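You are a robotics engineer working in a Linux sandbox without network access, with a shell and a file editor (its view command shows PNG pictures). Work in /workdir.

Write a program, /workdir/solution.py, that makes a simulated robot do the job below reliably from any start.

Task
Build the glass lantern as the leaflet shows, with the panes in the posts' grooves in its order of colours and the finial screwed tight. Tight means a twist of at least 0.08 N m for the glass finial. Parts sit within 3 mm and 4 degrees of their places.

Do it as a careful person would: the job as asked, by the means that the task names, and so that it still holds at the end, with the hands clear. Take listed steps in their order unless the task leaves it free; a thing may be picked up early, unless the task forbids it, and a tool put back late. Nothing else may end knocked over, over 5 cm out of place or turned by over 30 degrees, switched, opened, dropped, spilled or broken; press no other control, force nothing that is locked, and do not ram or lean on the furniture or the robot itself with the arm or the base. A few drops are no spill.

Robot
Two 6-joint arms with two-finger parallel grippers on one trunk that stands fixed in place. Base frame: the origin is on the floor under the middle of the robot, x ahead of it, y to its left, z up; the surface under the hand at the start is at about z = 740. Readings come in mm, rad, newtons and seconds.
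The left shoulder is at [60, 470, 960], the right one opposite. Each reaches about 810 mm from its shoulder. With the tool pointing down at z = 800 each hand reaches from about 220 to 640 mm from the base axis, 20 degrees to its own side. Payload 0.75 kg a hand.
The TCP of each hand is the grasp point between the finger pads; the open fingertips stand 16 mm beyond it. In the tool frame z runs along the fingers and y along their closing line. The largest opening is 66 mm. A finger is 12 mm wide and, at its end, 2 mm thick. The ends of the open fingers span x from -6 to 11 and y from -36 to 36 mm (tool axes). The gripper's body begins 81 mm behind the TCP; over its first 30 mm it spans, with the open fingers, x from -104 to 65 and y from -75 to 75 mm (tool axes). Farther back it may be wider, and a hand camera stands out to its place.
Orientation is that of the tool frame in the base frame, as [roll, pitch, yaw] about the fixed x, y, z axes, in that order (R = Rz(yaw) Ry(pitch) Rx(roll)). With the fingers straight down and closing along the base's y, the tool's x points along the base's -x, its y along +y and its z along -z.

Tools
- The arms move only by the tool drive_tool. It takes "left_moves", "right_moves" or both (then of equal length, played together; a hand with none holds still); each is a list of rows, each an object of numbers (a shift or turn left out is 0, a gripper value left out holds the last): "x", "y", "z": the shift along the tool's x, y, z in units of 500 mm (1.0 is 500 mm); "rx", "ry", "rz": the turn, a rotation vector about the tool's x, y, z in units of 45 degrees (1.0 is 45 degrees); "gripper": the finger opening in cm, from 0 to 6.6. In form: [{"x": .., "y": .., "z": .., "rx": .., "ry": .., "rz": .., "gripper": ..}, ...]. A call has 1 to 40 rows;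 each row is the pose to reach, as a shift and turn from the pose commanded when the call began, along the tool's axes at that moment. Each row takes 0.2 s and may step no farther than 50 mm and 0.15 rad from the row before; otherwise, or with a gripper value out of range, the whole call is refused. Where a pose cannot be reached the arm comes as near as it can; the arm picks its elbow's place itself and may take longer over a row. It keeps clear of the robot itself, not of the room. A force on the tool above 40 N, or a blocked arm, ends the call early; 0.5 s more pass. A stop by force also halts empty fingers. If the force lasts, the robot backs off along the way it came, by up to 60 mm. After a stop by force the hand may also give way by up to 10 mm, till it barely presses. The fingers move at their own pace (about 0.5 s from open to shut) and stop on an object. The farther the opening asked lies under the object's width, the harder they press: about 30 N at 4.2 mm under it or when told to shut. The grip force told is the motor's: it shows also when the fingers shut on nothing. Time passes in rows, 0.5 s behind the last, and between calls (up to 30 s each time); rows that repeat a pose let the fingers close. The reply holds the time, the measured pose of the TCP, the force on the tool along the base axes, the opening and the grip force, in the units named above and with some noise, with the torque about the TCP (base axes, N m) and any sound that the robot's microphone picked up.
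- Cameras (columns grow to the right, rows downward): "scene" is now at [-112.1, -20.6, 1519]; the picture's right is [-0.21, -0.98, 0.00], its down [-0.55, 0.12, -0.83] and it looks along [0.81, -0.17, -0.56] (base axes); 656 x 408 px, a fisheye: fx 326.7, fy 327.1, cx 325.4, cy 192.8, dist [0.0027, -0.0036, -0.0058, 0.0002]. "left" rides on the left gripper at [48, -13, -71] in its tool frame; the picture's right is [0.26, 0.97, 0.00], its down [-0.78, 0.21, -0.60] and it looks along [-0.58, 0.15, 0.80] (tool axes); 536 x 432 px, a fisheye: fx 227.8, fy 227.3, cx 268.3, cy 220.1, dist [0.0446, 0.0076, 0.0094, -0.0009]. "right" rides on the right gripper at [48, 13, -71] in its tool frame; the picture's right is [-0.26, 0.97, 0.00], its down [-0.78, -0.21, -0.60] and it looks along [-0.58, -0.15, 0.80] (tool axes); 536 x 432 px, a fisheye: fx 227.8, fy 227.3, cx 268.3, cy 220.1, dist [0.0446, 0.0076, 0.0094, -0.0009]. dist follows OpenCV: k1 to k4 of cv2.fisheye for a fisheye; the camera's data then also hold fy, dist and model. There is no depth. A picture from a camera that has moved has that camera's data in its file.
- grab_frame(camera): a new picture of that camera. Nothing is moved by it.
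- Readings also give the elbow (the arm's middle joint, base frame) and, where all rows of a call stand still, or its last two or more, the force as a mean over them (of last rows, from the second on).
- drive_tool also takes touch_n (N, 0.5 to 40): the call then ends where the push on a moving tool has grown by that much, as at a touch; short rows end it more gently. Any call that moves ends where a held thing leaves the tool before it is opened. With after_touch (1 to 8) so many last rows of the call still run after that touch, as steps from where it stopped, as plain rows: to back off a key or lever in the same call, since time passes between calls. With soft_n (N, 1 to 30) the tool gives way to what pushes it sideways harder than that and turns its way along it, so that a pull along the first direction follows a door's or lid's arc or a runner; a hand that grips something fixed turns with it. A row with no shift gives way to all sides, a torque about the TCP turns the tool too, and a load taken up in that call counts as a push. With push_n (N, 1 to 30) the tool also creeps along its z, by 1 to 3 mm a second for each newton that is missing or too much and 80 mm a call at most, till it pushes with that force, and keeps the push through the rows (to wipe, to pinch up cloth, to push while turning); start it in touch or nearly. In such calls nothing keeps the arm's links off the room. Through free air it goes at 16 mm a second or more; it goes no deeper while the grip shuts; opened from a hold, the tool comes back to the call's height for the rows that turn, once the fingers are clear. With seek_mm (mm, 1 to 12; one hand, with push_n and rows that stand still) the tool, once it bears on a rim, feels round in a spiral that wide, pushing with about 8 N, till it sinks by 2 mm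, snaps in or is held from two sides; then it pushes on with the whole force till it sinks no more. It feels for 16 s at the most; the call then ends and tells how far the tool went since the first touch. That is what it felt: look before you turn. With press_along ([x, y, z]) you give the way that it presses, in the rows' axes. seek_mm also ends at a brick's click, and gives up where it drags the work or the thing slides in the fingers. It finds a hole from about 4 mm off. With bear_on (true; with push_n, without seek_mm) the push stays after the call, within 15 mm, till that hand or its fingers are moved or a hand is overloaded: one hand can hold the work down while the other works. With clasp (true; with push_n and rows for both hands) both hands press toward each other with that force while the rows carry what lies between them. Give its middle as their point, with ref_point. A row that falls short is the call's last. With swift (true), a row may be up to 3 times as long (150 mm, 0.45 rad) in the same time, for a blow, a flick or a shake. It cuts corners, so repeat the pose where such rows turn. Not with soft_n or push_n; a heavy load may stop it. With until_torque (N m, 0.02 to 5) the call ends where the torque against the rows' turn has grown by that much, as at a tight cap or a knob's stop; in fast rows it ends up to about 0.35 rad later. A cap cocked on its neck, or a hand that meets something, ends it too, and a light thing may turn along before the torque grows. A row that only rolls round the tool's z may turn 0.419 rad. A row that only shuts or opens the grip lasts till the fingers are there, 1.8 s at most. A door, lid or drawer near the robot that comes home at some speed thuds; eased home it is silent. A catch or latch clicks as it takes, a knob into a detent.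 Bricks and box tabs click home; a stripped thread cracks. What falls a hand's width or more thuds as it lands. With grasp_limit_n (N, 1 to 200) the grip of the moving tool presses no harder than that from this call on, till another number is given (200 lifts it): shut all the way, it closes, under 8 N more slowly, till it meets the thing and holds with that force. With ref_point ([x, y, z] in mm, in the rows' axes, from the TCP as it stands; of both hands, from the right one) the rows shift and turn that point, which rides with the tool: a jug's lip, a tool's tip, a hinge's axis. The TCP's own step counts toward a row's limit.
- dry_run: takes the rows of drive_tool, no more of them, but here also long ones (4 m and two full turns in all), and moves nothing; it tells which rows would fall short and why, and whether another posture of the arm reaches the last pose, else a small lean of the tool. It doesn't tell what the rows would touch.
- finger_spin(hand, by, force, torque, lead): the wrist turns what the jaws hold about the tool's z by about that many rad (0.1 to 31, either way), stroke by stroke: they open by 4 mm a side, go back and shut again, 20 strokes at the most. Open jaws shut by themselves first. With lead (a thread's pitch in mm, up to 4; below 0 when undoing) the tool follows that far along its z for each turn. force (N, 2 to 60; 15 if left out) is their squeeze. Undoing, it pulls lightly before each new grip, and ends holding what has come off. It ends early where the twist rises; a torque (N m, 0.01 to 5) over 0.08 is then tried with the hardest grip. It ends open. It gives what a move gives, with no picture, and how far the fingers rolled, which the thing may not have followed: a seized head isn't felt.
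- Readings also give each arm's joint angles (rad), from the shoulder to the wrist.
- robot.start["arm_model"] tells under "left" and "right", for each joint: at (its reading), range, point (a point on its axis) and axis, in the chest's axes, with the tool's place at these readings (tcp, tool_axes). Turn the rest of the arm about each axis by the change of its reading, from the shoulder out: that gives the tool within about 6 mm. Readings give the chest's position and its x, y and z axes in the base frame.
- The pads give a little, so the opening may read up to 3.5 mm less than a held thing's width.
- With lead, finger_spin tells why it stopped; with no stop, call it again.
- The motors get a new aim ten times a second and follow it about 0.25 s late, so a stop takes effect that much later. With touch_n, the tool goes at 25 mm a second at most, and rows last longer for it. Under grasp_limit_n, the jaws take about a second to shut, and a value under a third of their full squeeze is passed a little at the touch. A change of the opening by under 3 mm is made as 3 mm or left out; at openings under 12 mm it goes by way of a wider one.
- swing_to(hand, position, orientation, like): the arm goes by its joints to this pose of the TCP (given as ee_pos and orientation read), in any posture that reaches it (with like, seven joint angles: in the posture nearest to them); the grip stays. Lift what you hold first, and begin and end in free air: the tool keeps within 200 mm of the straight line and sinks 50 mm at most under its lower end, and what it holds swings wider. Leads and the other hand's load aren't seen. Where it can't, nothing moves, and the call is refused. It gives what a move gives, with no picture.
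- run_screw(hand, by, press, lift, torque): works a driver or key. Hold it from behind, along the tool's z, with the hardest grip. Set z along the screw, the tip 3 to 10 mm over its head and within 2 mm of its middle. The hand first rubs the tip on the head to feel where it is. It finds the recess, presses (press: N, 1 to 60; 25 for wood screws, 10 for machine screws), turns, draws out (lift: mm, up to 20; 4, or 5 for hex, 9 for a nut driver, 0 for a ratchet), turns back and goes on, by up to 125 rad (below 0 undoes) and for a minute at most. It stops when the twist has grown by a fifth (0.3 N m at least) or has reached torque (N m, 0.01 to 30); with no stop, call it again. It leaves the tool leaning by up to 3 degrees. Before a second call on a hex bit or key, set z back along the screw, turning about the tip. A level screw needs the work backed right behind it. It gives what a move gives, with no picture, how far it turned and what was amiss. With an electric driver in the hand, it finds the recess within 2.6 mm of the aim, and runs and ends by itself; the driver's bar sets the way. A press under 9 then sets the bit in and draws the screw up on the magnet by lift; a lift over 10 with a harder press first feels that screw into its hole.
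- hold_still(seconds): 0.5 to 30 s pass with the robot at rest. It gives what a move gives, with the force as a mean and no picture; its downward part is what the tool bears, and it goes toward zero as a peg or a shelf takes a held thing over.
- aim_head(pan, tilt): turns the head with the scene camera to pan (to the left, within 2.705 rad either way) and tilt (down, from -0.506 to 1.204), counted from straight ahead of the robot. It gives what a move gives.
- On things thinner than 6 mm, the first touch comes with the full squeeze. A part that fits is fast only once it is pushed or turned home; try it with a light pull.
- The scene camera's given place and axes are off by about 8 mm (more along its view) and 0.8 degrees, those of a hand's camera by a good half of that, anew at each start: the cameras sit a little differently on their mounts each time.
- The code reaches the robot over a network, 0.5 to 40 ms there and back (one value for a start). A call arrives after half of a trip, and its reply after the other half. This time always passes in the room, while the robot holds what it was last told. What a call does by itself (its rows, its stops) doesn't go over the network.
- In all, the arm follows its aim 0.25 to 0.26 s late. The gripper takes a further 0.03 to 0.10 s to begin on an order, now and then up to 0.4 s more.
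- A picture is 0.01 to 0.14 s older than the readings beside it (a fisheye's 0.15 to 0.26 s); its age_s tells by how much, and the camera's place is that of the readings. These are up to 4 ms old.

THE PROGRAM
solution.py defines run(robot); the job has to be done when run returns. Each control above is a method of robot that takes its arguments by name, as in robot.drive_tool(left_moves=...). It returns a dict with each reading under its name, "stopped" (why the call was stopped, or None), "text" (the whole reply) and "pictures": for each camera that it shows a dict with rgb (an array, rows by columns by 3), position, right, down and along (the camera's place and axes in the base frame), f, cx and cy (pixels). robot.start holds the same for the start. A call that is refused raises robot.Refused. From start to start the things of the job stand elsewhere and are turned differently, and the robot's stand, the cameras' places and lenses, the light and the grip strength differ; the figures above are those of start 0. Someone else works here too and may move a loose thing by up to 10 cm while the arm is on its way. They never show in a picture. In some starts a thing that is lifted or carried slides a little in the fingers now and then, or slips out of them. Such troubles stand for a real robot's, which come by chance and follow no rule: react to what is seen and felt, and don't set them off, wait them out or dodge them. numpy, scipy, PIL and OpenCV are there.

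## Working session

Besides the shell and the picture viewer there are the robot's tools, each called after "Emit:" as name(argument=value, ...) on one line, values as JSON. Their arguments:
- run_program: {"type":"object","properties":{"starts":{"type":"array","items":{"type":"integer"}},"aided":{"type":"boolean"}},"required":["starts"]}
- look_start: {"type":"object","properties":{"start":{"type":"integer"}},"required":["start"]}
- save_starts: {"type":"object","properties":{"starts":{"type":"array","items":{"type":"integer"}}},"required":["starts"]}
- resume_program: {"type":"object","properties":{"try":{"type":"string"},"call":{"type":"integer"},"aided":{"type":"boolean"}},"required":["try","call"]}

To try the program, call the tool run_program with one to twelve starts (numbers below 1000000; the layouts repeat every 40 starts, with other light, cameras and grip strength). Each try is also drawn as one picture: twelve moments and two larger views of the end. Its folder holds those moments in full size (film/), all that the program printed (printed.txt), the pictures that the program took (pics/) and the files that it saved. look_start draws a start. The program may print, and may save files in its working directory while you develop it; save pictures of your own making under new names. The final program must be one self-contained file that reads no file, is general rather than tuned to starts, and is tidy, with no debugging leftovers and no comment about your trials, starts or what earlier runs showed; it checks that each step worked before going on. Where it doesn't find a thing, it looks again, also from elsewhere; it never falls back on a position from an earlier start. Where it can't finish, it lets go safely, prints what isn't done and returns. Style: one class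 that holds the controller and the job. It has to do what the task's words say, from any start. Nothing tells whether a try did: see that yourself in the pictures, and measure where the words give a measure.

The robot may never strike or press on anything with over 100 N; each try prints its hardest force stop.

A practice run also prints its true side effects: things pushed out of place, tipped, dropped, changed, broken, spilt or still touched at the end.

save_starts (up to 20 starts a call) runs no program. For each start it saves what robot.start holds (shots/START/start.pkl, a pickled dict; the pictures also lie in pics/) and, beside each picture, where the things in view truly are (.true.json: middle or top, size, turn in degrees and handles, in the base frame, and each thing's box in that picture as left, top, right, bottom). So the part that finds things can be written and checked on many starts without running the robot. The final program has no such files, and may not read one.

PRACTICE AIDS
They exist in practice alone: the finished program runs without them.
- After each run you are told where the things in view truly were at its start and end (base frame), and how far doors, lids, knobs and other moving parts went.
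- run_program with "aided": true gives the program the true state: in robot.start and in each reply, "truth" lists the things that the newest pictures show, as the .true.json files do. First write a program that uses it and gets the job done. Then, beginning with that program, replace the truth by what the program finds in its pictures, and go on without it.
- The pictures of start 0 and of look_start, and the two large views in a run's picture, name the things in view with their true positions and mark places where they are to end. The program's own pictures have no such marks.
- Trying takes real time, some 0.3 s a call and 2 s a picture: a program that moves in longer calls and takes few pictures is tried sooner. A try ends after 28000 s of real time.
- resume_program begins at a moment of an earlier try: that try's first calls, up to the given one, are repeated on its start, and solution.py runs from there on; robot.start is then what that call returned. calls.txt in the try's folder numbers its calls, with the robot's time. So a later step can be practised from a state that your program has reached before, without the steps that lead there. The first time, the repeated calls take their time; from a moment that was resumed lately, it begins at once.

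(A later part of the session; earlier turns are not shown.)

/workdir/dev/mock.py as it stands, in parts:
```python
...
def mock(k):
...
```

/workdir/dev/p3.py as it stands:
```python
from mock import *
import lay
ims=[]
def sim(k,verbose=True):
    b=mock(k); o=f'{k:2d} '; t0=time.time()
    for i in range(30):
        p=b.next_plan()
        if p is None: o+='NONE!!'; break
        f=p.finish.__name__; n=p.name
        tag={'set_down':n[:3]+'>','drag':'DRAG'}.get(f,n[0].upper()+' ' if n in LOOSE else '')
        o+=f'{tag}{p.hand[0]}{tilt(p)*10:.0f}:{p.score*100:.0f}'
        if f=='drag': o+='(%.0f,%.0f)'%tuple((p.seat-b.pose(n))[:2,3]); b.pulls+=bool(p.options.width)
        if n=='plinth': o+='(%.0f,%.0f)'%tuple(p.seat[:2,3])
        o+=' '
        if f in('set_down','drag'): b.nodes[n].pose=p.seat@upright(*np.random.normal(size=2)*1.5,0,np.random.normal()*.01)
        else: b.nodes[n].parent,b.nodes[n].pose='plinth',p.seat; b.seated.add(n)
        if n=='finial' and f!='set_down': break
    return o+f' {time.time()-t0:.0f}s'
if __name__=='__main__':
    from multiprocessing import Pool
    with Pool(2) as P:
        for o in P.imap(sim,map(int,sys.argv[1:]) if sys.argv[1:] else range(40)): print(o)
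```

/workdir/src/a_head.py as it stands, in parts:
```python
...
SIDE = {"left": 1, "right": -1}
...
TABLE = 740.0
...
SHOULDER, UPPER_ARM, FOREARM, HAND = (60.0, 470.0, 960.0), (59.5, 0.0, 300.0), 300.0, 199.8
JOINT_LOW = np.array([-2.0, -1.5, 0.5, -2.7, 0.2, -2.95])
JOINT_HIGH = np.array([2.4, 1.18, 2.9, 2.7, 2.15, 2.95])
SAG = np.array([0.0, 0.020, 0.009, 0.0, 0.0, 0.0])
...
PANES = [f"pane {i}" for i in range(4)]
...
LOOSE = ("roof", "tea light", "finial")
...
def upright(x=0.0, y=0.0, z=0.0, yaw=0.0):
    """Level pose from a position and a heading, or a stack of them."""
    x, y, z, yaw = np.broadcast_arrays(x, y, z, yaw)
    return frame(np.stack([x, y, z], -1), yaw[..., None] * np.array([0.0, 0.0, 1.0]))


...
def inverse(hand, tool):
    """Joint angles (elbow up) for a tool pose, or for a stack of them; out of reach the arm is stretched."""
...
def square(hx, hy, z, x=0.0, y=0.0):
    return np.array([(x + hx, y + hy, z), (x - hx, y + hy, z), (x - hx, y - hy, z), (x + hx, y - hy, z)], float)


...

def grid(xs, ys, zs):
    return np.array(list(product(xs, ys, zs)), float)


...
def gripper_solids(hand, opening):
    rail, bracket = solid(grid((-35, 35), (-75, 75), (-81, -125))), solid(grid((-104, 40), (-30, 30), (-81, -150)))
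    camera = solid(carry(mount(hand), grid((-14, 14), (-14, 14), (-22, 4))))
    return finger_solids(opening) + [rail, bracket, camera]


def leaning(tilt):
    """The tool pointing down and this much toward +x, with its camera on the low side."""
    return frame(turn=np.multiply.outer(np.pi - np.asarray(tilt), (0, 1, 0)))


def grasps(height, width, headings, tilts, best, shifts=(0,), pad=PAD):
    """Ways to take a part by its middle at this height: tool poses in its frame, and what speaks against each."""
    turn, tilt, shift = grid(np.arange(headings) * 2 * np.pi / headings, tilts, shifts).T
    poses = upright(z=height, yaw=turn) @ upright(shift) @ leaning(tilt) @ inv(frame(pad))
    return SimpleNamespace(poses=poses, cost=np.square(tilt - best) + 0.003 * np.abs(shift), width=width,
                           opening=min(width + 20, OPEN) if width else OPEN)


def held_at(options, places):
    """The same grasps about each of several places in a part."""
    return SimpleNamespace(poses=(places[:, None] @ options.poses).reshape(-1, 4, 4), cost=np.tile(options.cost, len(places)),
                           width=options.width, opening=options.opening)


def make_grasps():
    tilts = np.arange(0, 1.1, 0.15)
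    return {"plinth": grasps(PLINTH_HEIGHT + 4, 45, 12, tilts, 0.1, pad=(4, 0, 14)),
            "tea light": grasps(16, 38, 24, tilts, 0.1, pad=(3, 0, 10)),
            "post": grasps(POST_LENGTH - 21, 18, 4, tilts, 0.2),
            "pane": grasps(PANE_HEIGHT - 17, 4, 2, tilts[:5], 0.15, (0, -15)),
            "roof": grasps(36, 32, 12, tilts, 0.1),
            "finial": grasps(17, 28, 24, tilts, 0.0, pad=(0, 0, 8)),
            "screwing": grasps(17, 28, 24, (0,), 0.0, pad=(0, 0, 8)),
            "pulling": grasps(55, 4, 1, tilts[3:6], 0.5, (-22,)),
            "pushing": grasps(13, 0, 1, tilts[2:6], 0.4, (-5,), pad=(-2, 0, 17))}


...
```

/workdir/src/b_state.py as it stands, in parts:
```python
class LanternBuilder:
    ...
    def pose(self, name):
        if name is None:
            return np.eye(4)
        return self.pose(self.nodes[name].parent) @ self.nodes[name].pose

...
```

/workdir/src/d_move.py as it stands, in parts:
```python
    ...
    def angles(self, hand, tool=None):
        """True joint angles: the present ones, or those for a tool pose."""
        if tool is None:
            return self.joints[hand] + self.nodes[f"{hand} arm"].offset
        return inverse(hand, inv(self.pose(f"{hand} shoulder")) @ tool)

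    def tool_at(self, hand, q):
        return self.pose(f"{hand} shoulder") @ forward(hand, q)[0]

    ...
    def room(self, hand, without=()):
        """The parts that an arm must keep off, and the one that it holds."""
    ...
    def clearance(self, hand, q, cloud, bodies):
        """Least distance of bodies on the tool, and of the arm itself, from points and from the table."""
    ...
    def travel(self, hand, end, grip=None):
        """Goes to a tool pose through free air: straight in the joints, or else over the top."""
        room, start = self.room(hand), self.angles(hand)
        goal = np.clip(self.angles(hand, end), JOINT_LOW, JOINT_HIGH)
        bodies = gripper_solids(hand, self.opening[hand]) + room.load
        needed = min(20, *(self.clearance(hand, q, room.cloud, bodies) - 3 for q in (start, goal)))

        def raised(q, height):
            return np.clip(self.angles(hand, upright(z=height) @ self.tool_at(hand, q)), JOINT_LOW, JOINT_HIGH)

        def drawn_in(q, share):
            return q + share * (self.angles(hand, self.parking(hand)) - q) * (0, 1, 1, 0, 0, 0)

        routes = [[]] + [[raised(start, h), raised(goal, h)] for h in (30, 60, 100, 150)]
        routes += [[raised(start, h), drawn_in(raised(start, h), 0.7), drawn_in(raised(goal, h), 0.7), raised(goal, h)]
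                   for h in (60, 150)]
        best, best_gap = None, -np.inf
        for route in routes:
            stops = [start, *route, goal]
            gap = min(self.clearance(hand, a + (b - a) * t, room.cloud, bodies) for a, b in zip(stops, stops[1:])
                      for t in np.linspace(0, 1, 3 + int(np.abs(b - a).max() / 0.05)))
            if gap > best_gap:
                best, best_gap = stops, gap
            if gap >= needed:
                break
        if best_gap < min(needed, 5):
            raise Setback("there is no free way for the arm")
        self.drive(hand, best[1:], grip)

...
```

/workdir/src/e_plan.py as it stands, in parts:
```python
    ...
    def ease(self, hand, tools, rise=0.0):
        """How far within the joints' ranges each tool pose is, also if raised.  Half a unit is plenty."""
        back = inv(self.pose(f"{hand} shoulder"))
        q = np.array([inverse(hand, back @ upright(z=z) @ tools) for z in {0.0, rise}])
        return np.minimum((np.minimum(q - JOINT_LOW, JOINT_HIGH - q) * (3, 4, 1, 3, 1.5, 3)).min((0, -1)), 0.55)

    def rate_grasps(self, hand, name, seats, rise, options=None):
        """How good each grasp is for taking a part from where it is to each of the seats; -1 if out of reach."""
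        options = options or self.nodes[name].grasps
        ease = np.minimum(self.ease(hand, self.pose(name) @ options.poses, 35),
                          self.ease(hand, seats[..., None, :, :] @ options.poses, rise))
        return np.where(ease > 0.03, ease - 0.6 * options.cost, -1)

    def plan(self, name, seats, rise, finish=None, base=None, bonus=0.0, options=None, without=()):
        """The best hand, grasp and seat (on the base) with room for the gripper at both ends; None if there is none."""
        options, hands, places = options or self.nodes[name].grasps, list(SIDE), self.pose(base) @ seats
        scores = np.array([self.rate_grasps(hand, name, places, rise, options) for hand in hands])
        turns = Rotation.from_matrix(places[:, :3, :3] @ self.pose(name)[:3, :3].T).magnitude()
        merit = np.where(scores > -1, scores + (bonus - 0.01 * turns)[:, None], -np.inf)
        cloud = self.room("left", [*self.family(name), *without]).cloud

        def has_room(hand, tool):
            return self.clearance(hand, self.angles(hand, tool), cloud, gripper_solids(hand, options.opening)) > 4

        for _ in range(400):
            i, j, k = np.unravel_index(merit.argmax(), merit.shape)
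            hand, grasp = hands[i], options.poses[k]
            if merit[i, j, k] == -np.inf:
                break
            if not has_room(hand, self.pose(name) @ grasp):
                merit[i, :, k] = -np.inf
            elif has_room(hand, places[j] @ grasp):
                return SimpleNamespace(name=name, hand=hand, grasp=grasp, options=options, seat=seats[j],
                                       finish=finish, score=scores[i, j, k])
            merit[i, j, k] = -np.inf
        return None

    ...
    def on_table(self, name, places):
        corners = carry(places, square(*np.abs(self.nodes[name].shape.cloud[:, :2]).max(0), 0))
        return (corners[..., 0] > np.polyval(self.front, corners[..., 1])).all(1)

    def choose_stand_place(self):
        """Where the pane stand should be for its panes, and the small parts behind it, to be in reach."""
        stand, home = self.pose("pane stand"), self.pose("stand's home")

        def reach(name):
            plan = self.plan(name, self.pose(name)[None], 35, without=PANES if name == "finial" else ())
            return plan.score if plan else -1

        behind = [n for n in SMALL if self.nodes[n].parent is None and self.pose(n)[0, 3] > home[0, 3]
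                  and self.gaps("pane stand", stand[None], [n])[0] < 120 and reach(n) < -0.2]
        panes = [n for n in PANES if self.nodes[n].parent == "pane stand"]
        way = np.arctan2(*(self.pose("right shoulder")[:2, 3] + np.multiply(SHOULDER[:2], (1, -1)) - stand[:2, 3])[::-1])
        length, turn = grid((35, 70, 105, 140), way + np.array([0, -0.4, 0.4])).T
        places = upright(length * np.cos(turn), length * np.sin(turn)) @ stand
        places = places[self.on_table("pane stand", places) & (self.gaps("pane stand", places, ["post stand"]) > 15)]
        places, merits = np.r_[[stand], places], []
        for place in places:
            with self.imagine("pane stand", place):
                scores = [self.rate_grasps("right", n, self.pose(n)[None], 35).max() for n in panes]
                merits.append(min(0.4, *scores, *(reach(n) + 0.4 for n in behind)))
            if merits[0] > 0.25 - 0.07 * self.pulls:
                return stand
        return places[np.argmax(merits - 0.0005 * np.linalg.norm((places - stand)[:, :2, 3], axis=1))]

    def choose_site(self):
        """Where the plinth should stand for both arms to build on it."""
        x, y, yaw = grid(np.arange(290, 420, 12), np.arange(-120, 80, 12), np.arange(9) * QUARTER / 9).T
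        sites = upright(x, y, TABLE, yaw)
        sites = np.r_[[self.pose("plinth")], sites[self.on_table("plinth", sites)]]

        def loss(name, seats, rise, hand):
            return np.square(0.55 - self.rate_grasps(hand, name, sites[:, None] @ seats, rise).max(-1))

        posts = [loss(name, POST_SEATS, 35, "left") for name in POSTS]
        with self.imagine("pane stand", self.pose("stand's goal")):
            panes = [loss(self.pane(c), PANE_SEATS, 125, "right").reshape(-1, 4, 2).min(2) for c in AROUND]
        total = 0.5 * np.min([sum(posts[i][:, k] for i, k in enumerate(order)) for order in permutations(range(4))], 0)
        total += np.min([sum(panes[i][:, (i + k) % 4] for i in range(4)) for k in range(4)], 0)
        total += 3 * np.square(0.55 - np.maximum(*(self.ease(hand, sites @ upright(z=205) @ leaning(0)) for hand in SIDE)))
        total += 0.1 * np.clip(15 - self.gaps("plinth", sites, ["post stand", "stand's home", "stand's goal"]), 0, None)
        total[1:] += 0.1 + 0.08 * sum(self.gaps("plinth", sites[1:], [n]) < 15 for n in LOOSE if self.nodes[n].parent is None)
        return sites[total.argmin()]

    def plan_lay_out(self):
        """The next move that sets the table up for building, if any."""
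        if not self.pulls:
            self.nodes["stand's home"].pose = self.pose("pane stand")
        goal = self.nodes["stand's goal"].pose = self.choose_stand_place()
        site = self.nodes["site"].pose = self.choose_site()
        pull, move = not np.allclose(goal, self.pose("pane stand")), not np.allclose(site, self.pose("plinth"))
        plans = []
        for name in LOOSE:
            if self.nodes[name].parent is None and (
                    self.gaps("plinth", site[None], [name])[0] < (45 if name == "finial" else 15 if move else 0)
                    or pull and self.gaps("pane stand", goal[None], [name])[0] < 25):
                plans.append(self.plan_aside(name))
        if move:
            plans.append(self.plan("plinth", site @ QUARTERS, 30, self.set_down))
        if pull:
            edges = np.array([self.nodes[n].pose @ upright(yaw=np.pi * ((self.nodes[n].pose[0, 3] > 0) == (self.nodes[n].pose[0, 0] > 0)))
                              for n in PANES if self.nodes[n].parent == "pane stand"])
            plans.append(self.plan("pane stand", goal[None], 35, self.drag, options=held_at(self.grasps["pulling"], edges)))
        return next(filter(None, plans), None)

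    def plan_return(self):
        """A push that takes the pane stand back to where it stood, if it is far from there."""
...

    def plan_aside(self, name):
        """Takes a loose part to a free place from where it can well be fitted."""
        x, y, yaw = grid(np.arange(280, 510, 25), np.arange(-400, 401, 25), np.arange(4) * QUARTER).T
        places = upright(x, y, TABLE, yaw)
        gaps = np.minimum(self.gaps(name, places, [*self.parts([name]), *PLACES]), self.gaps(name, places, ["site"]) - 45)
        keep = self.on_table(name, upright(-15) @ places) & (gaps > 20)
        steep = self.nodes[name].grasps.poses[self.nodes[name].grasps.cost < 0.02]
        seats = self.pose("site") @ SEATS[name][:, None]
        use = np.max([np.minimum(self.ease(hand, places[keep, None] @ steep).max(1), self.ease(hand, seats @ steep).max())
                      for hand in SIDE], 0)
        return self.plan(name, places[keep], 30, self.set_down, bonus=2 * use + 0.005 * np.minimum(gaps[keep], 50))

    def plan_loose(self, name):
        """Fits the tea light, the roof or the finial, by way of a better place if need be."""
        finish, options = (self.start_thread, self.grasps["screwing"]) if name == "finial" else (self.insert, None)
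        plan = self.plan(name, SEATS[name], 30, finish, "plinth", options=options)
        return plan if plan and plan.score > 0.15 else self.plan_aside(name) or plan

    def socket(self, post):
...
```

```bash
cd /workdir; python - <<'EOF'
p='src/a_head.py'; s=open(p).read()
s=s.replace('''def grid(xs, ys, zs):
    return np.array(list(product(xs, ys, zs)), float)''','''def grid(*axes):
    return np.array(list(product(*axes)), float)''')
open(p,'w').write(s)
EOF
cat > dev/ed.py <<'EOF'
def sub(p,*pairs):
    p='/workdir/'+p; s=open(p).read()
    for a,b in pairs:
        assert s.count(a)==1,(p,a,s.count(a)); s=s.replace(a,b)
    open(p,'w').write(s)
def between(p,start,end,text):
    p='/workdir/'+p; s=open(p).read(); assert s.count(start)==1,(start,s.count(start)); i=s.index(start); j=s.index(end,i+1) if end else len(s)
    open(p,'w').write(s[:i]+text+s[j:])
EOF
cd dev; export OMP_NUM_THREADS=1 OPENBLAS_NUM_THREADS=1; time python p3.py
```

```text
 0 tea>r2:55 fin>r2:54 pli>l5:48(326,-24) T r2:55 l5:51 l3:54 l2:55 l2:55 r2:55 r2:55 r5:50 r3:51 R l3:53 F r0:48  6s
 1 pli>l2:55(338,48) T l2:55 l2:55 l2:55 l2:55 l2:55 r5:50 r5:50 l5:47 l5:34 fin>l5:40 R l2:55 F l0:55  4s
 2 tea>r2:55 pli>l2:55(326,-24) DRAGr5:51(-108,-89) T r2:55 l5:51 l3:54 l2:55 l2:55 r3:51 r2:55 r3:54 r6:43 fin>r8:-9 DRAGr5:54(110,89) R l3:53 F r0:47  6s
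 3 pli>r2:55(326,-60) T r2:55 l6:45 l5:51 l3:54 l2:55 r2:55 r3:54 r2:55 r2:55 fin>r5:38 R l5:47 F r0:55  3s
 4 fin>r0:55 pli>l5:38(326,-24) T r2:55 l5:50 l3:52 l2:55 l2:55 r5:50 r3:51 r2:55 r2:55 R l3:53 F r0:48  4s
 5 pli>l3:53(314,-24) T r2:55 l3:50 l5:51 l2:55 l2:55 r3:54 r2:55 r3:54 r6:43 fin>r6:28 R l3:53 F r0:52  4s
 6 roo>l2:55 fin>l2:52 pli>l5:48(326,12) T r5:41 l3:54 l2:55 l2:55 l2:55 r6:34 r5:47 r2:55 r2:54 R l2:55 F l0:40  6s
 7 pli>l3:53(314,-72) T l5:48 l8:37 l6:45 l3:54 l2:55 r2:55 r2:55 r2:55 r3:51 R l5:48 F r0:55  3s
 8 pli>l2:55(314,-36) T l2:55 l6:45 l3:54 l2:55 l2:55 r2:52 r2:55 r2:55 r5:49 fin>r6:31 R l3:53 F r0:55  4s
 9 fin>r3:50 pli>l3:53(326,-60) DRAGr5:51(-31,-15) T r3:30 l6:44 l5:50 l3:54 l2:55 r2:55 r2:55 r2:55 r3:54 DRAGr3:34(32,16) R l5:48 F r0:55  6s
10 tea>r2:55 fin>r0:55 pli>r5:48(314,-60) T r2:55 l6:43 l5:51 l3:54 l2:55 r2:55 r2:55 r3:54 r2:55 R l5:47 F r0:55  6s
11 tea>l2:55 pli>l3:53(314,-24) DRAGr5:51(-61,-34) T l2:55 l5:45 l5:51 l2:55 l2:55 r3:54 r2:49 r2:55 r5:41 DRAGr3:26(62,33) R l6:18 F r0:52  6s
12 pli>l3:53(326,12) T r2:55 l5:51 l3:54 l2:55 l2:55 r2:55 r6:36 r5:47 r2:55 fin>r5:41 R l2:55 F r0:16  4s
13 pli>l2:55(314,-12) T r2:55 l3:40 l6:44 l5:51 l2:55 r3:54 r2:55 r2:55 r6:38 R l2:55 F r0:44  3s
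14 fin>l5:42 pli>l2:55(314,-24) tea>r3:5 T r2:55 l5:51 l3:54 l2:55 l2:55 r3:54 r2:55 r3:54 r6:40 fin>l0:55 fin>r6:14 R l3:53 F r0:52  7s
15 pli>l2:55(326,-24) T l3:53 l5:51 l3:54 l2:55 l2:55 r3:51 r2:55 r2:55 r5:47 fin>r5:42 R l3:53 F r0:47  4s
16 pli>l2:55(314,-12) NONE!! 3s
17 fin>r0:55 pli>l2:55(314,-24) T l6:40 l5:51 l3:54 l2:55 l2:55 r3:54 r2:55 r3:52 r6:43 R l3:53 F r0:52  5s
18 fin>r0:55 pli>l3:53(326,-24) DRAGr5:51(-97,-40) T r0:54 l5:51 l3:54 l2:55 l2:55 r3:51 r2:55 r2:55 r5:48 DRAGr3:46(97,41) roo>l8:-1 R l3:53 F r0:45  6s
19 fin>r0:55 pli>l3:53(326,-60) T l3:53 l9:24 l8:35 l6:44 l6:45 r2:55 r2:55 r2:55 r5:50 R l5:48 F r0:55  5s
20 tea>l2:55 pli>r2:55(314,-24) T l2:55 l5:51 l3:54 l2:55 l2:55 r3:54 r2:54 r3:54 r6:32 fin>r6:31 R l2:52 F r0:50  5s
21 pli>l3:50(386,-48) T r2:55 l8:34 l6:44 l3:52 l3:54 r2:55 r2:55 r5:50 r6:42 R l5:48 F r0:35  3s
22 pli>l2:55(326,-12) T r3:53 l5:51 l3:54 l2:55 l2:55 r5:47 r5:50 r2:55 r2:55 fin>r3:50 R l3:53 F r0:39  4s
23 pli>r2:55(314,-24) tea>r8:7 T r2:54 l6:40 l5:51 l3:54 l3:54 r3:54 r2:55 r2:55 r6:43 R l3:53 F r0:53  5s
24 tea>r2:55 fin>r2:54 pli>l3:52(326,-24) T r2:55 l5:51 l3:54 l2:55 l2:55 r3:52 r2:55 r2:55 r5:50 R l3:53 F r0:49  6s
25 tea>l2:55 pli>r3:53(314,-24) T l2:55 l5:39 l5:50 l2:55 l2:55 r5:45 r3:54 r2:55 r2:55 fin>l6:21 fin>l2:54 fin>l2:54 fin>l2:54 fin>l2:54 fin>l2:54 fin>l2:54 fin>l2:54 fin>l2:54 fin>l2:54 fin>l2:54 fin>l2:54 fin>l2:54 fin>l2:54 fin>l2:54 fin>l2:54 fin>l2:54 fin>l2:54 fin>l2:54  10s
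26 tea>r2:55 pli>r2:55(314,-24) DRAGr5:51(-32,-15) T r2:55 l6:42 l6:45 l3:54 l2:55 r3:54 r2:55 r2:55 r5:44 fin>r6:0 DRAGr3:41(31,15) R l3:53 F r0:53  6s
27 fin>r0:55 pli>l2:55(314,-24) T l2:55 l5:51 l3:54 l2:55 l2:55 r3:54 r2:55 r5:50 r6:43 R l3:51 F r0:53  4s
28 pli>l6:40(326,-24) T r2:55 l5:51 l3:54 l2:55 l2:55 r2:55 r3:54 r5:44 r6:24 fin>l0:55 fin>r6:22 R l3:53 F r0:46  4s
29 tea>r2:55 pli>l2:54(338,-36) pli>r2:55(338,-36) DRAGr5:51(-55,-43) T r2:55 l5:46 l5:49 l2:55 l2:55 r2:55 r3:54 r3:54 r6:34 fin>l5:43 fin>l9:-41 R l3:53 F r0:52  8s
30 pli>l2:55(314,-24) T l5:48 l6:45 l5:51 l2:55 l2:55 r3:54 r2:47 r2:55 r5:41 R l3:53 F r0:51  3s
31 pli>l2:55(338,60) pli>l2:55(338,60) T l2:55 l2:55 l2:55 l2:55 l2:55 r5:50 r5:48 l3:37 l6:9 fin>r2:54 fin>r0:55 fin>r0:55 fin>r0:55 fin>r0:55 fin>r0:55 fin>r0:55 fin>r0:55 fin>r0:55 fin>r0:55 fin>r0:55 fin>r0:55 fin>r0:55 fin>r0:55 fin>r0:55 fin>r0:55 fin>r0:55 fin>r0:55 fin>r0:55  10s
32 fin>l5:43 pli>l2:55(314,-24) T r2:55 l6:43 l6:44 l5:51 l3:54 r2:55 r2:55 r5:43 r3:54 fin>l2:54 fin>r6:20 R l3:53 F r0:51  6s
33 pli>l3:53(326,-48) DRAGr5:51(-30,-19) T r2:55 l8:37 l6:45 l5:51 l3:53 r2:55 r2:55 r2:55 r6:43 fin>r5:38 DRAGr3:54(29,21) R l3:53 F r0:55  5s
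34 fin>r0:55 pli>l2:55(326,-12) T l6:37 l5:51 l5:51 l2:55 l2:55 r2:55 r5:44 r5:50 r2:55 R l3:53 F r0:36  5s
35 fin>r3:50 pli>l2:55(314,-24) DRAGr5:51(-56,-43) T r2:55 l5:48 l3:54 l2:55 l2:55 r3:54 r2:55 r2:55 r6:42 R l3:53 F r0:52  6s
36 fin>l3:50 pli>l2:55(326,12) T l3:53 l3:54 l2:55 l2:55 l2:55 r6:38 r5:47 r2:55 r2:54 R l2:55 F l0:37  5s
37 tea>l2:55 pli>r6:22(326,-12) T l2:55 l5:51 l3:54 l2:55 l2:55 r2:55 r2:55 r5:46 r3:50 R l3:53 F r0:28  5s
38 pli>l2:55(326,-24) T r5:48 l5:51 l3:54 l2:55 l2:55 r2:55 r2:55 r5:50 r5:43 fin>l0:55 fin>r6:19 R l3:52 F r0:48  4s
39 pli>r2:55(314,-12) DRAGr5:51(-22,-27) T r2:55 l6:26 l5:48 l3:54 l10:6 l2:55 r3:54 r2:55 r2:55 r6:39 fin>r9:-44 DRAGr5:54(22,27) R l2:55 F r0:44  5s
real	1m45.415s
user	3m8.964s
sys	0m14.180s
```

```bash
cd /workdir/dev; cat > t1.py <<'EOF'
from mock import *
for k,n,h in ((16,'finial','left'),(39,'finial','right'),(2,'finial','right'),(18,'roof','left'),(23,'tea light','right'),(11,'roof','left')):
    b=mock(k); G=b.nodes[n].grasps; T=b.pose(n)@G.poses; e=b.ease(h,T,35); cloud=b.room(h,[n]+PANES).cloud
    print(k,n)
    for i in np.argsort(-e)[:4]:
        q=b.angles(h,T[i]); print('  e%.2f t%.2f'%(e[i],np.arccos(-G.poses[i][2,2])),q,'clear %.0f'%b.clearance(h,q,cloud,gripper_solids(h,G.opening)), 'table %.0f'%min((x.corners@T[i][2,:3]).min()+T[i][2,3]-TABLE for x in gripper_solids(h,G.opening)))
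EOF
python t1.py
```

```text
16 finial
  e0.01 t0.90 [ 0.67  1.17  0.87 -0.23  0.21  0.27] clear -7 table 5
  e0.00 t1.05 [ 0.59  1.18  0.95  1.65  0.25 -1.8 ] clear -47 table -5
  e-0.05 t0.90 [ 0.6   1.19  0.83  0.74  0.32 -0.88] clear -47 table 5
  e-0.10 t1.05 [ 0.76  1.2   0.9  -1.49  0.35  1.7 ] clear -1 table -5
39 finial
  e0.05 t0.90 [ 0.62  1.17  0.88 -0.73  0.28  0.86] clear -6 table 5
  e0.02 t1.05 [ 0.63  1.16  0.99 -1.79  0.22  1.92] clear -3 table -5
  e-0.00 t0.90 [ 0.55  1.15  0.91  0.4   0.2  -0.45] clear -1 table 5
  e-0.07 t1.05 [ 0.46  1.2   0.91  1.5   0.38 -1.73] clear -3 table -5
2 finial
  e0.24 t0.75 [ 0.4   1.1   0.93  0.1   0.36 -0.13] clear 8 table 5
  e0.24 t0.75 [ 0.47  1.12  0.89 -0.45  0.44  0.61] clear 9 table 5
  e0.23 t1.05 [ 0.31  1.11  1.1   1.8   0.36 -2.02] clear -1 table -5
  e0.22 t0.90 [ 0.32  1.11  1.01  1.08  0.35 -1.31] clear 9 table 5
18 roof
  e0.24 t0.75 [ 0.62  1.12  0.82  0.06  0.46 -0.09] clear 14 table 26
  e0.04 t1.05 [ 0.78  1.17  0.89 -1.36  0.56  1.68] clear -3 table 17
  e-0.00 t0.90 [ 0.76  1.18  0.77 -0.93  0.61  1.26] clear 7 table 26
  e-0.04 t0.90 [ 0.62  1.07  1.    0.19  0.17 -0.22] clear -12 table 26
23 tea light
  e0.42 t0.60 [ 0.6   1.07  0.92  0.02  0.56 -0.03] clear 12 table 8
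  e0.40 t0.90 [ 0.74  1.08  1.05 -1.18  0.54  1.57] clear 12 table 8
  e0.36 t0.90 [ 0.45  1.09  1.03  1.17  0.57 -1.57] clear -9 table 8
  e0.36 t0.60 [ 0.65  1.09  0.87 -0.29  0.62  0.49] clear 12 table 8
11 roof
  e0.45 t0.75 [ 0.54  1.05  0.95  0.66  0.54 -0.96] clear -36 table 26
  e0.37 t1.05 [ 0.51  1.03  1.18  1.7   0.45 -1.99] clear -55 table 17
  e0.34 t0.90 [ 0.53  1.03  1.09  1.15  0.43 -1.44] clear -54 table 26
  e0.33 t0.60 [ 0.67  1.08  0.84 -0.15  0.64  0.25] clear 1 table 26
```

```bash
cd /workdir/dev; python - <<'EOF'
from ed import *
sub('src/a_head.py',
("tilts = np.arange(0, 1.1, 0.15)","tilts = np.array([0, 0.15, 0.3, 0.45, 0.6, 0.68, 0.75, 0.83, 0.9])"),
('"finial": grasps(17, 28, 24, tilts, 0.0, pad=(0, 0, 8))','"finial": grasps(18, 28, 24, tilts, 0.0, pad=(2, 0, 11))'),
('"pulling": grasps(55, 4, 1, tilts[3:6]','"pulling": grasps(55, 4, 1, tilts[3:7]'),
('"pushing": grasps(13, 0, 1, tilts[2:6]','"pushing": grasps(13, 0, 1, tilts[2:7]'),
("JOINT_LOW = np.array([-2.0, -1.5, 0.5, -2.7, 0.2, -2.95])","JOINT_LOW = np.array([-2.0, -1.5, 0.5, -2.7, 0.18, -2.95])"),
("JOINT_HIGH = np.array([2.4, 1.18,","JOINT_HIGH = np.array([2.4, 1.2,"))
sub('src/e_plan.py',
("q = np.array([inverse(hand, back @ upright(z=z) @ tools) for z in {0.0, rise}])","q = np.array([inverse(hand, back @ upright(z=z) @ tools) for z in {0.0, rise}]) - self.nodes[f\"{hand} arm\"].offset"),
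('''                merits.append(min(0.4, *scores, *(reach(n) + 0.4 for n in behind)))
            if merits[0] > 0.25 - 0.07 * self.pulls:''','''                merits.append(min(0.4, *scores) + sum(min(reach(n) + 0.1, 0) for n in behind))
            if merits[0] > 0.25 - 0.07 * self.pulls:'''),
('''        total += 3 * np.square(0.55 - np.maximum(*(self.ease(hand, sites @ upright(z=205) @ leaning(0)) for hand in SIDE)))
        total += 0.1 * np.clip(15 - self.gaps("plinth", sites, ["post stand", "stand's home", "stand's goal"]), 0, None)
        total[1:] += 0.1 + 0.08 * sum(self.gaps("plinth", sites[1:], [n]) < 15 for n in LOOSE if self.nodes[n].parent is None)
''','''        screwing = {hand: np.square(0.55 - self.ease(hand, sites @ upright(z=205) @ leaning(0), 30)) for hand in SIDE}
        total += 3 * np.minimum(*screwing.values()) + 0.5 * screwing["left" if self.pose("finial")[1, 3] > 0 else "right"]
        gaps = self.gaps("plinth", sites, ["post stand", "stand's home", "stand's goal"])
        total[0] += 9 * (gaps[0] < 8)
        total[1:] += 0.12 + 9 * (gaps[1:] < 18)
        total[1:] += 0.08 * sum(self.gaps("plinth", sites[1:], [n]) < 15 for n in LOOSE if self.nodes[n].parent is None)
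'''),
('''            plans.append(self.plan("pane stand", goal[None], 35, self.drag, options=held_at(self.grasps["pulling"], edges)))
''','''            plans.append(self.plan("pane stand", goal[None], 35, self.drag, options=held_at(self.grasps["pulling"], edges)))
        if not (move or pull) and (plan := self.plan_loose("finial")) and plan.finish == self.set_down and plan.score > 0.25:
            plans.append(plan)
'''),
('''    def plan_aside(self, name):
        """Takes a loose part to a free place from where it can well be fitted."""''','''    def plan_aside(self, name, least=-9.0):
        """Takes a loose part to a free place from where it can be fitted with at least this ease."""'''),
('''        keep = self.on_table(name, upright(-15) @ places) & (gaps > 20)
''',''),
('''        use = np.max([np.minimum(self.ease(hand, places[keep, None] @ steep).max(1), self.ease(hand, seats @ steep).max())
                      for hand in SIDE], 0)
        return self.plan(name, places[keep], 30, self.set_down, bonus=2 * use + 0.005 * np.minimum(gaps[keep], 50))
''','''        use = np.max([np.minimum(self.ease(hand, places[:, None] @ steep).max(1), self.ease(hand, seats @ steep, 30).max())
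                      for hand in SIDE], 0)
        keep = self.on_table(name, upright(-15) @ places) & (gaps > 20) & (use > least)
        return self.plan(name, places[keep], 30, self.set_down, bonus=(use + 0.003 * np.minimum(gaps, 50))[keep])
'''),
('''        return plan if plan and plan.score > 0.15 else self.plan_aside(name) or plan
''','''        return plan if plan and plan.score > 0.2 else self.plan_aside(name, 0.27) or plan or self.plan_aside(name)
'''),
('''        scores = np.array([self.rate_grasps(hand, name, places, rise, options) for hand in hands])
''','''        if not len(seats):
            return None
        scores = np.array([self.rate_grasps(hand, name, places, rise, options) for hand in hands])
'''))
sub('src/d_move.py',
('''        goal = np.clip(self.angles(hand, end), JOINT_LOW, JOINT_HIGH)
''','''        low, high = np.array([JOINT_LOW, JOINT_HIGH]) + self.nodes[f"{hand} arm"].offset
        goal = np.clip(self.angles(hand, end), low, high)
'''),
("self.tool_at(hand, q)), JOINT_LOW, JOINT_HIGH)","self.tool_at(hand, q)), low, high)"))
EOF
export OMP_NUM_THREADS=1 OPENBLAS_NUM_THREADS=1; time python p3.py
```

```text
 0 fin>l0:55 pli>l5:48(326,24) T r2:55 l3:54 l2:55 l2:55 l2:55 r3:54 r3:54 r6:20 r6:43 R l2:55 F l0:49  6s
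 1 pli>l2:55(338,48) fin>l5:39 T l2:55 l2:55 l2:55 l2:55 l2:55 r3:51 r3:50 l5:45 l5:34 R l2:55 F l0:55  5s
 2 tea>r2:55 pli>l2:55(314,-36) DRAGr5:51(-108,-89) T r2:55 l6:45 l3:54 l2:55 l2:55 r2:55 r2:55 r3:54 r6:43 fin>r7:3 DRAGr5:54(109,88) R l3:53 F r0:53  8s
 3 fin>l6:33 T r2:55 l5:51 l3:54 l3:54 l2:55 r3:54 r6:42 r6:17 r3:54 R l2:55 F l0:41  4s
 4 fin>r0:55 pli>l6:39(326,-24) T r2:55 l5:51 l3:54 l2:55 l2:55 r2:55 r2:55 r5:50 r3:51 R l3:53 F r0:48  5s
 5 pli>l3:53(326,-36) T r2:55 l5:45 l5:50 l2:55 l2:55 r3:54 r2:55 r3:54 r6:43 fin>r6:29 R l3:53 F r0:54  5s
 6 roo>l2:55 fin>l2:51 pli>l5:48(326,24) T r5:41 l3:54 l2:55 l2:55 l2:55 r3:54 r3:54 r6:24 r6:43 R l2:55 F l0:47  7s
 7 pli>l3:53(314,-72) T l5:48 l7:37 l6:45 l3:54 l2:55 r2:55 r2:55 r2:55 r3:51 R l5:48 F r0:55  4s
 8 pli>l2:55(314,-24) T l2:55 l5:49 l3:54 l2:55 l2:55 r2:52 r2:55 r2:55 r5:44 fin>r6:31 R l3:53 F r0:51  5s
 9 fin>r3:50 pli>l3:53(326,-60) DRAGr5:51(-31,-15) T r3:30 l6:44 l5:50 l3:54 l2:55 r2:55 r2:55 r2:55 r3:54 DRAGr3:36(31,16) R l5:48 F r0:54  8s
10 tea>r2:55 fin>r0:55 pli>r5:48(314,-60) T r2:55 l6:43 l5:51 l3:54 l2:55 r2:55 r2:55 r3:54 r2:55 R l5:48 F r0:55  8s
11 tea>l2:55 pli>l3:53(326,-36) DRAGr5:51(-61,-34) T l2:55 l5:43 l5:45 l2:55 l2:55 r3:54 r2:48 r2:55 r5:41 DRAGr3:28(62,35) R l7:25 F r0:54  7s
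12 pli>l3:53(326,12) T r2:55 l5:51 l3:54 l2:55 l2:55 r2:55 r6:34 r5:47 r2:55 fin>r6:1 R l2:55 F l0:31  5s
13 pli>l2:55(314,-24) T r2:55 l3:29 l6:44 l5:51 l2:55 r3:54 r2:55 r2:55 r6:41 R l3:53 F r0:50  4s
14 fin>r0:55 pli>l2:55(314,-36) tea>r7:11 T l2:55 l6:45 l3:54 l2:55 l2:55 r3:54 r2:55 r3:54 r6:40 R l3:53 F r0:53  7s
15 pli>l2:55(326,24) fin>l5:43 T l3:53 l3:54 l2:55 l2:55 l2:55 r3:54 r3:54 r6:27 r6:43 R l2:55 F l0:47  6s
16 pli>l2:55(326,24) DRAGr5:51(-35,-5) T r7:23 l3:54 l3:54 l3:54 l3:54 r3:54 r3:54 r6:21 r6:43 fin>l8:-32 DRAGr3:50(36,6) R l2:55 F l0:48  7s
17 fin>r0:55 pli>l2:55(314,-36) T l6:40 l6:45 l3:54 l2:55 l2:55 r2:55 r2:55 r3:52 r6:43 R l3:53 F r0:53  5s
18 fin>r0:55 pli>l3:53(314,-36) DRAGr5:51(-97,-40) T r0:54 l6:45 l3:54 l2:55 l2:55 r3:54 r2:55 r2:55 r5:48 DRAGr3:50(97,39) roo>l8:6 R l3:53 F r0:54  7s
19 fin>r0:55 pli>l3:53(326,-60) T l3:53 l9:24 l8:36 l6:44 l6:45 r2:55 r2:55 r2:55 r5:50 R l5:48 F r0:53  6s
20 tea>l2:55 pli>r2:55(314,-36) T l2:55 l6:45 l3:54 l2:55 l2:55 r3:54 r2:54 r3:54 r6:32 fin>r6:31 R l3:53 F r0:55  7s
21 tea>r2:55 pli>l3:53(338,-48) T r2:55 l6:44 l5:49 l3:54 l2:55 r2:55 r2:55 r3:54 r6:42 R l3:50 F r0:55  5s
22 pli>l2:55(326,-12) fin>r3:50 T r3:53 l5:51 l3:54 l2:55 l2:55 r5:47 r5:50 r2:55 r2:55 R l3:53 F r0:39  5s
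23 pli>r2:55(314,-24) tea>r8:15 T r2:53 l6:43 l5:51 l3:54 l3:54 r3:54 r2:55 r2:55 r6:43 R l3:53 F r0:51  5s
24 tea>r2:55 fin>r2:54 pli>l3:52(314,-48) T r2:55 l6:45 l5:51 l3:54 l2:55 r2:55 r2:55 r2:55 r3:52 R l3:52 F r0:55  7s
25 tea>l2:55 pli>r3:53(314,-12) T l2:55 l5:51 l5:51 l2:55 l2:55 r6:39 r3:54 r2:55 r2:55 fin>l8:13 R l2:55 F r0:31  6s
26 tea>r2:55 DRAGr5:51(-32,-15) T r2:55 l8:22 l5:50 l5:51 NONE!! 6s
27 fin>r0:55 pli>l2:55(314,-36) T l2:55 l6:45 l3:54 l2:55 l2:55 r2:55 r2:55 r5:50 r6:43 R l3:51 F r0:54  5s
28 pli>l6:40(326,24) T r2:55 l3:54 l2:55 l2:55 l2:55 r5:40 r3:54 r5:44 r6:24 R l2:55 F l0:45  4s
29 tea>r2:55 pli>l2:55(326,24) DRAGr5:51(-55,-43) fin>l5:43 T r2:55 l5:49 l3:54 l2:55 l2:55 r6:43 r3:54 r3:54 r6:24 DRAGr5:54(56,44) R l2:55 F l0:48  8s
30 pli>l2:55(338,-36) T l5:48 l6:44 l5:51 l3:54 l2:55 r2:55 r2:47 r3:54 r5:40 R l3:52 F r0:50  4s
31 pli>l3:51(326,-60) T l3:51 l6:45 l5:51 l2:55 NONE!! 4s
32 fin>r0:55 pli>l3:53(326,-48) T r2:55 l7:37 l7:41 l5:51 l3:54 r2:55 r2:55 r2:55 r5:48 R l3:50 F r0:53  5s
33 pli>l3:53(326,-48) DRAGr5:51(-30,-19) T r2:55 l8:37 l6:44 l5:51 l3:53 r2:55 r2:55 r2:55 r6:43 fin>r5:38 DRAGr3:54(30,19) R l3:53 F r0:54  6s
34 fin>r0:55 pli>l2:55(326,-12) T l6:37 l5:51 l5:51 l2:55 l2:55 r2:55 r5:45 r5:50 r2:55 R l3:53 F r0:39  5s
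35 fin>r3:50 pli>l2:55(314,-36) DRAGr5:51(-56,-43) T r2:55 l6:45 l3:53 l2:55 l2:55 r2:54 r2:55 r2:55 r6:43 R l3:53 F r0:54  7s
36 fin>r0:55 pli>l2:55(326,12) T l3:53 l3:54 l2:55 l2:55 l2:55 r6:38 r5:47 r2:55 r2:55 fin>r6:1 R l2:55 F l0:31  6s
37 tea>l2:55 pli>r7:28(326,-12) T l2:55 l5:51 l3:54 l2:55 l2:55 r2:55 r2:55 r6:43 r5:50 R l2:55 F r0:28  5s
38 pli>l2:55(326,24) T r5:48 l3:54 l2:55 l2:55 l2:55 r3:54 r3:54 r6:23 r6:43 R l2:55 F l0:48  4s
39 tea>r2:55 pli>r2:55(326,-36) DRAGr5:51(-62,-32) T r2:55 l6:20 l5:48 l3:54 l9:5 l2:55 r6:39 r2:55 r2:55 r2:55 fin>r8:-24 DRAGr8:37(64,31) R l3:53 F r0:53  8s
real	1m59.882s
user	3m32.572s
sys	0m17.734s
```

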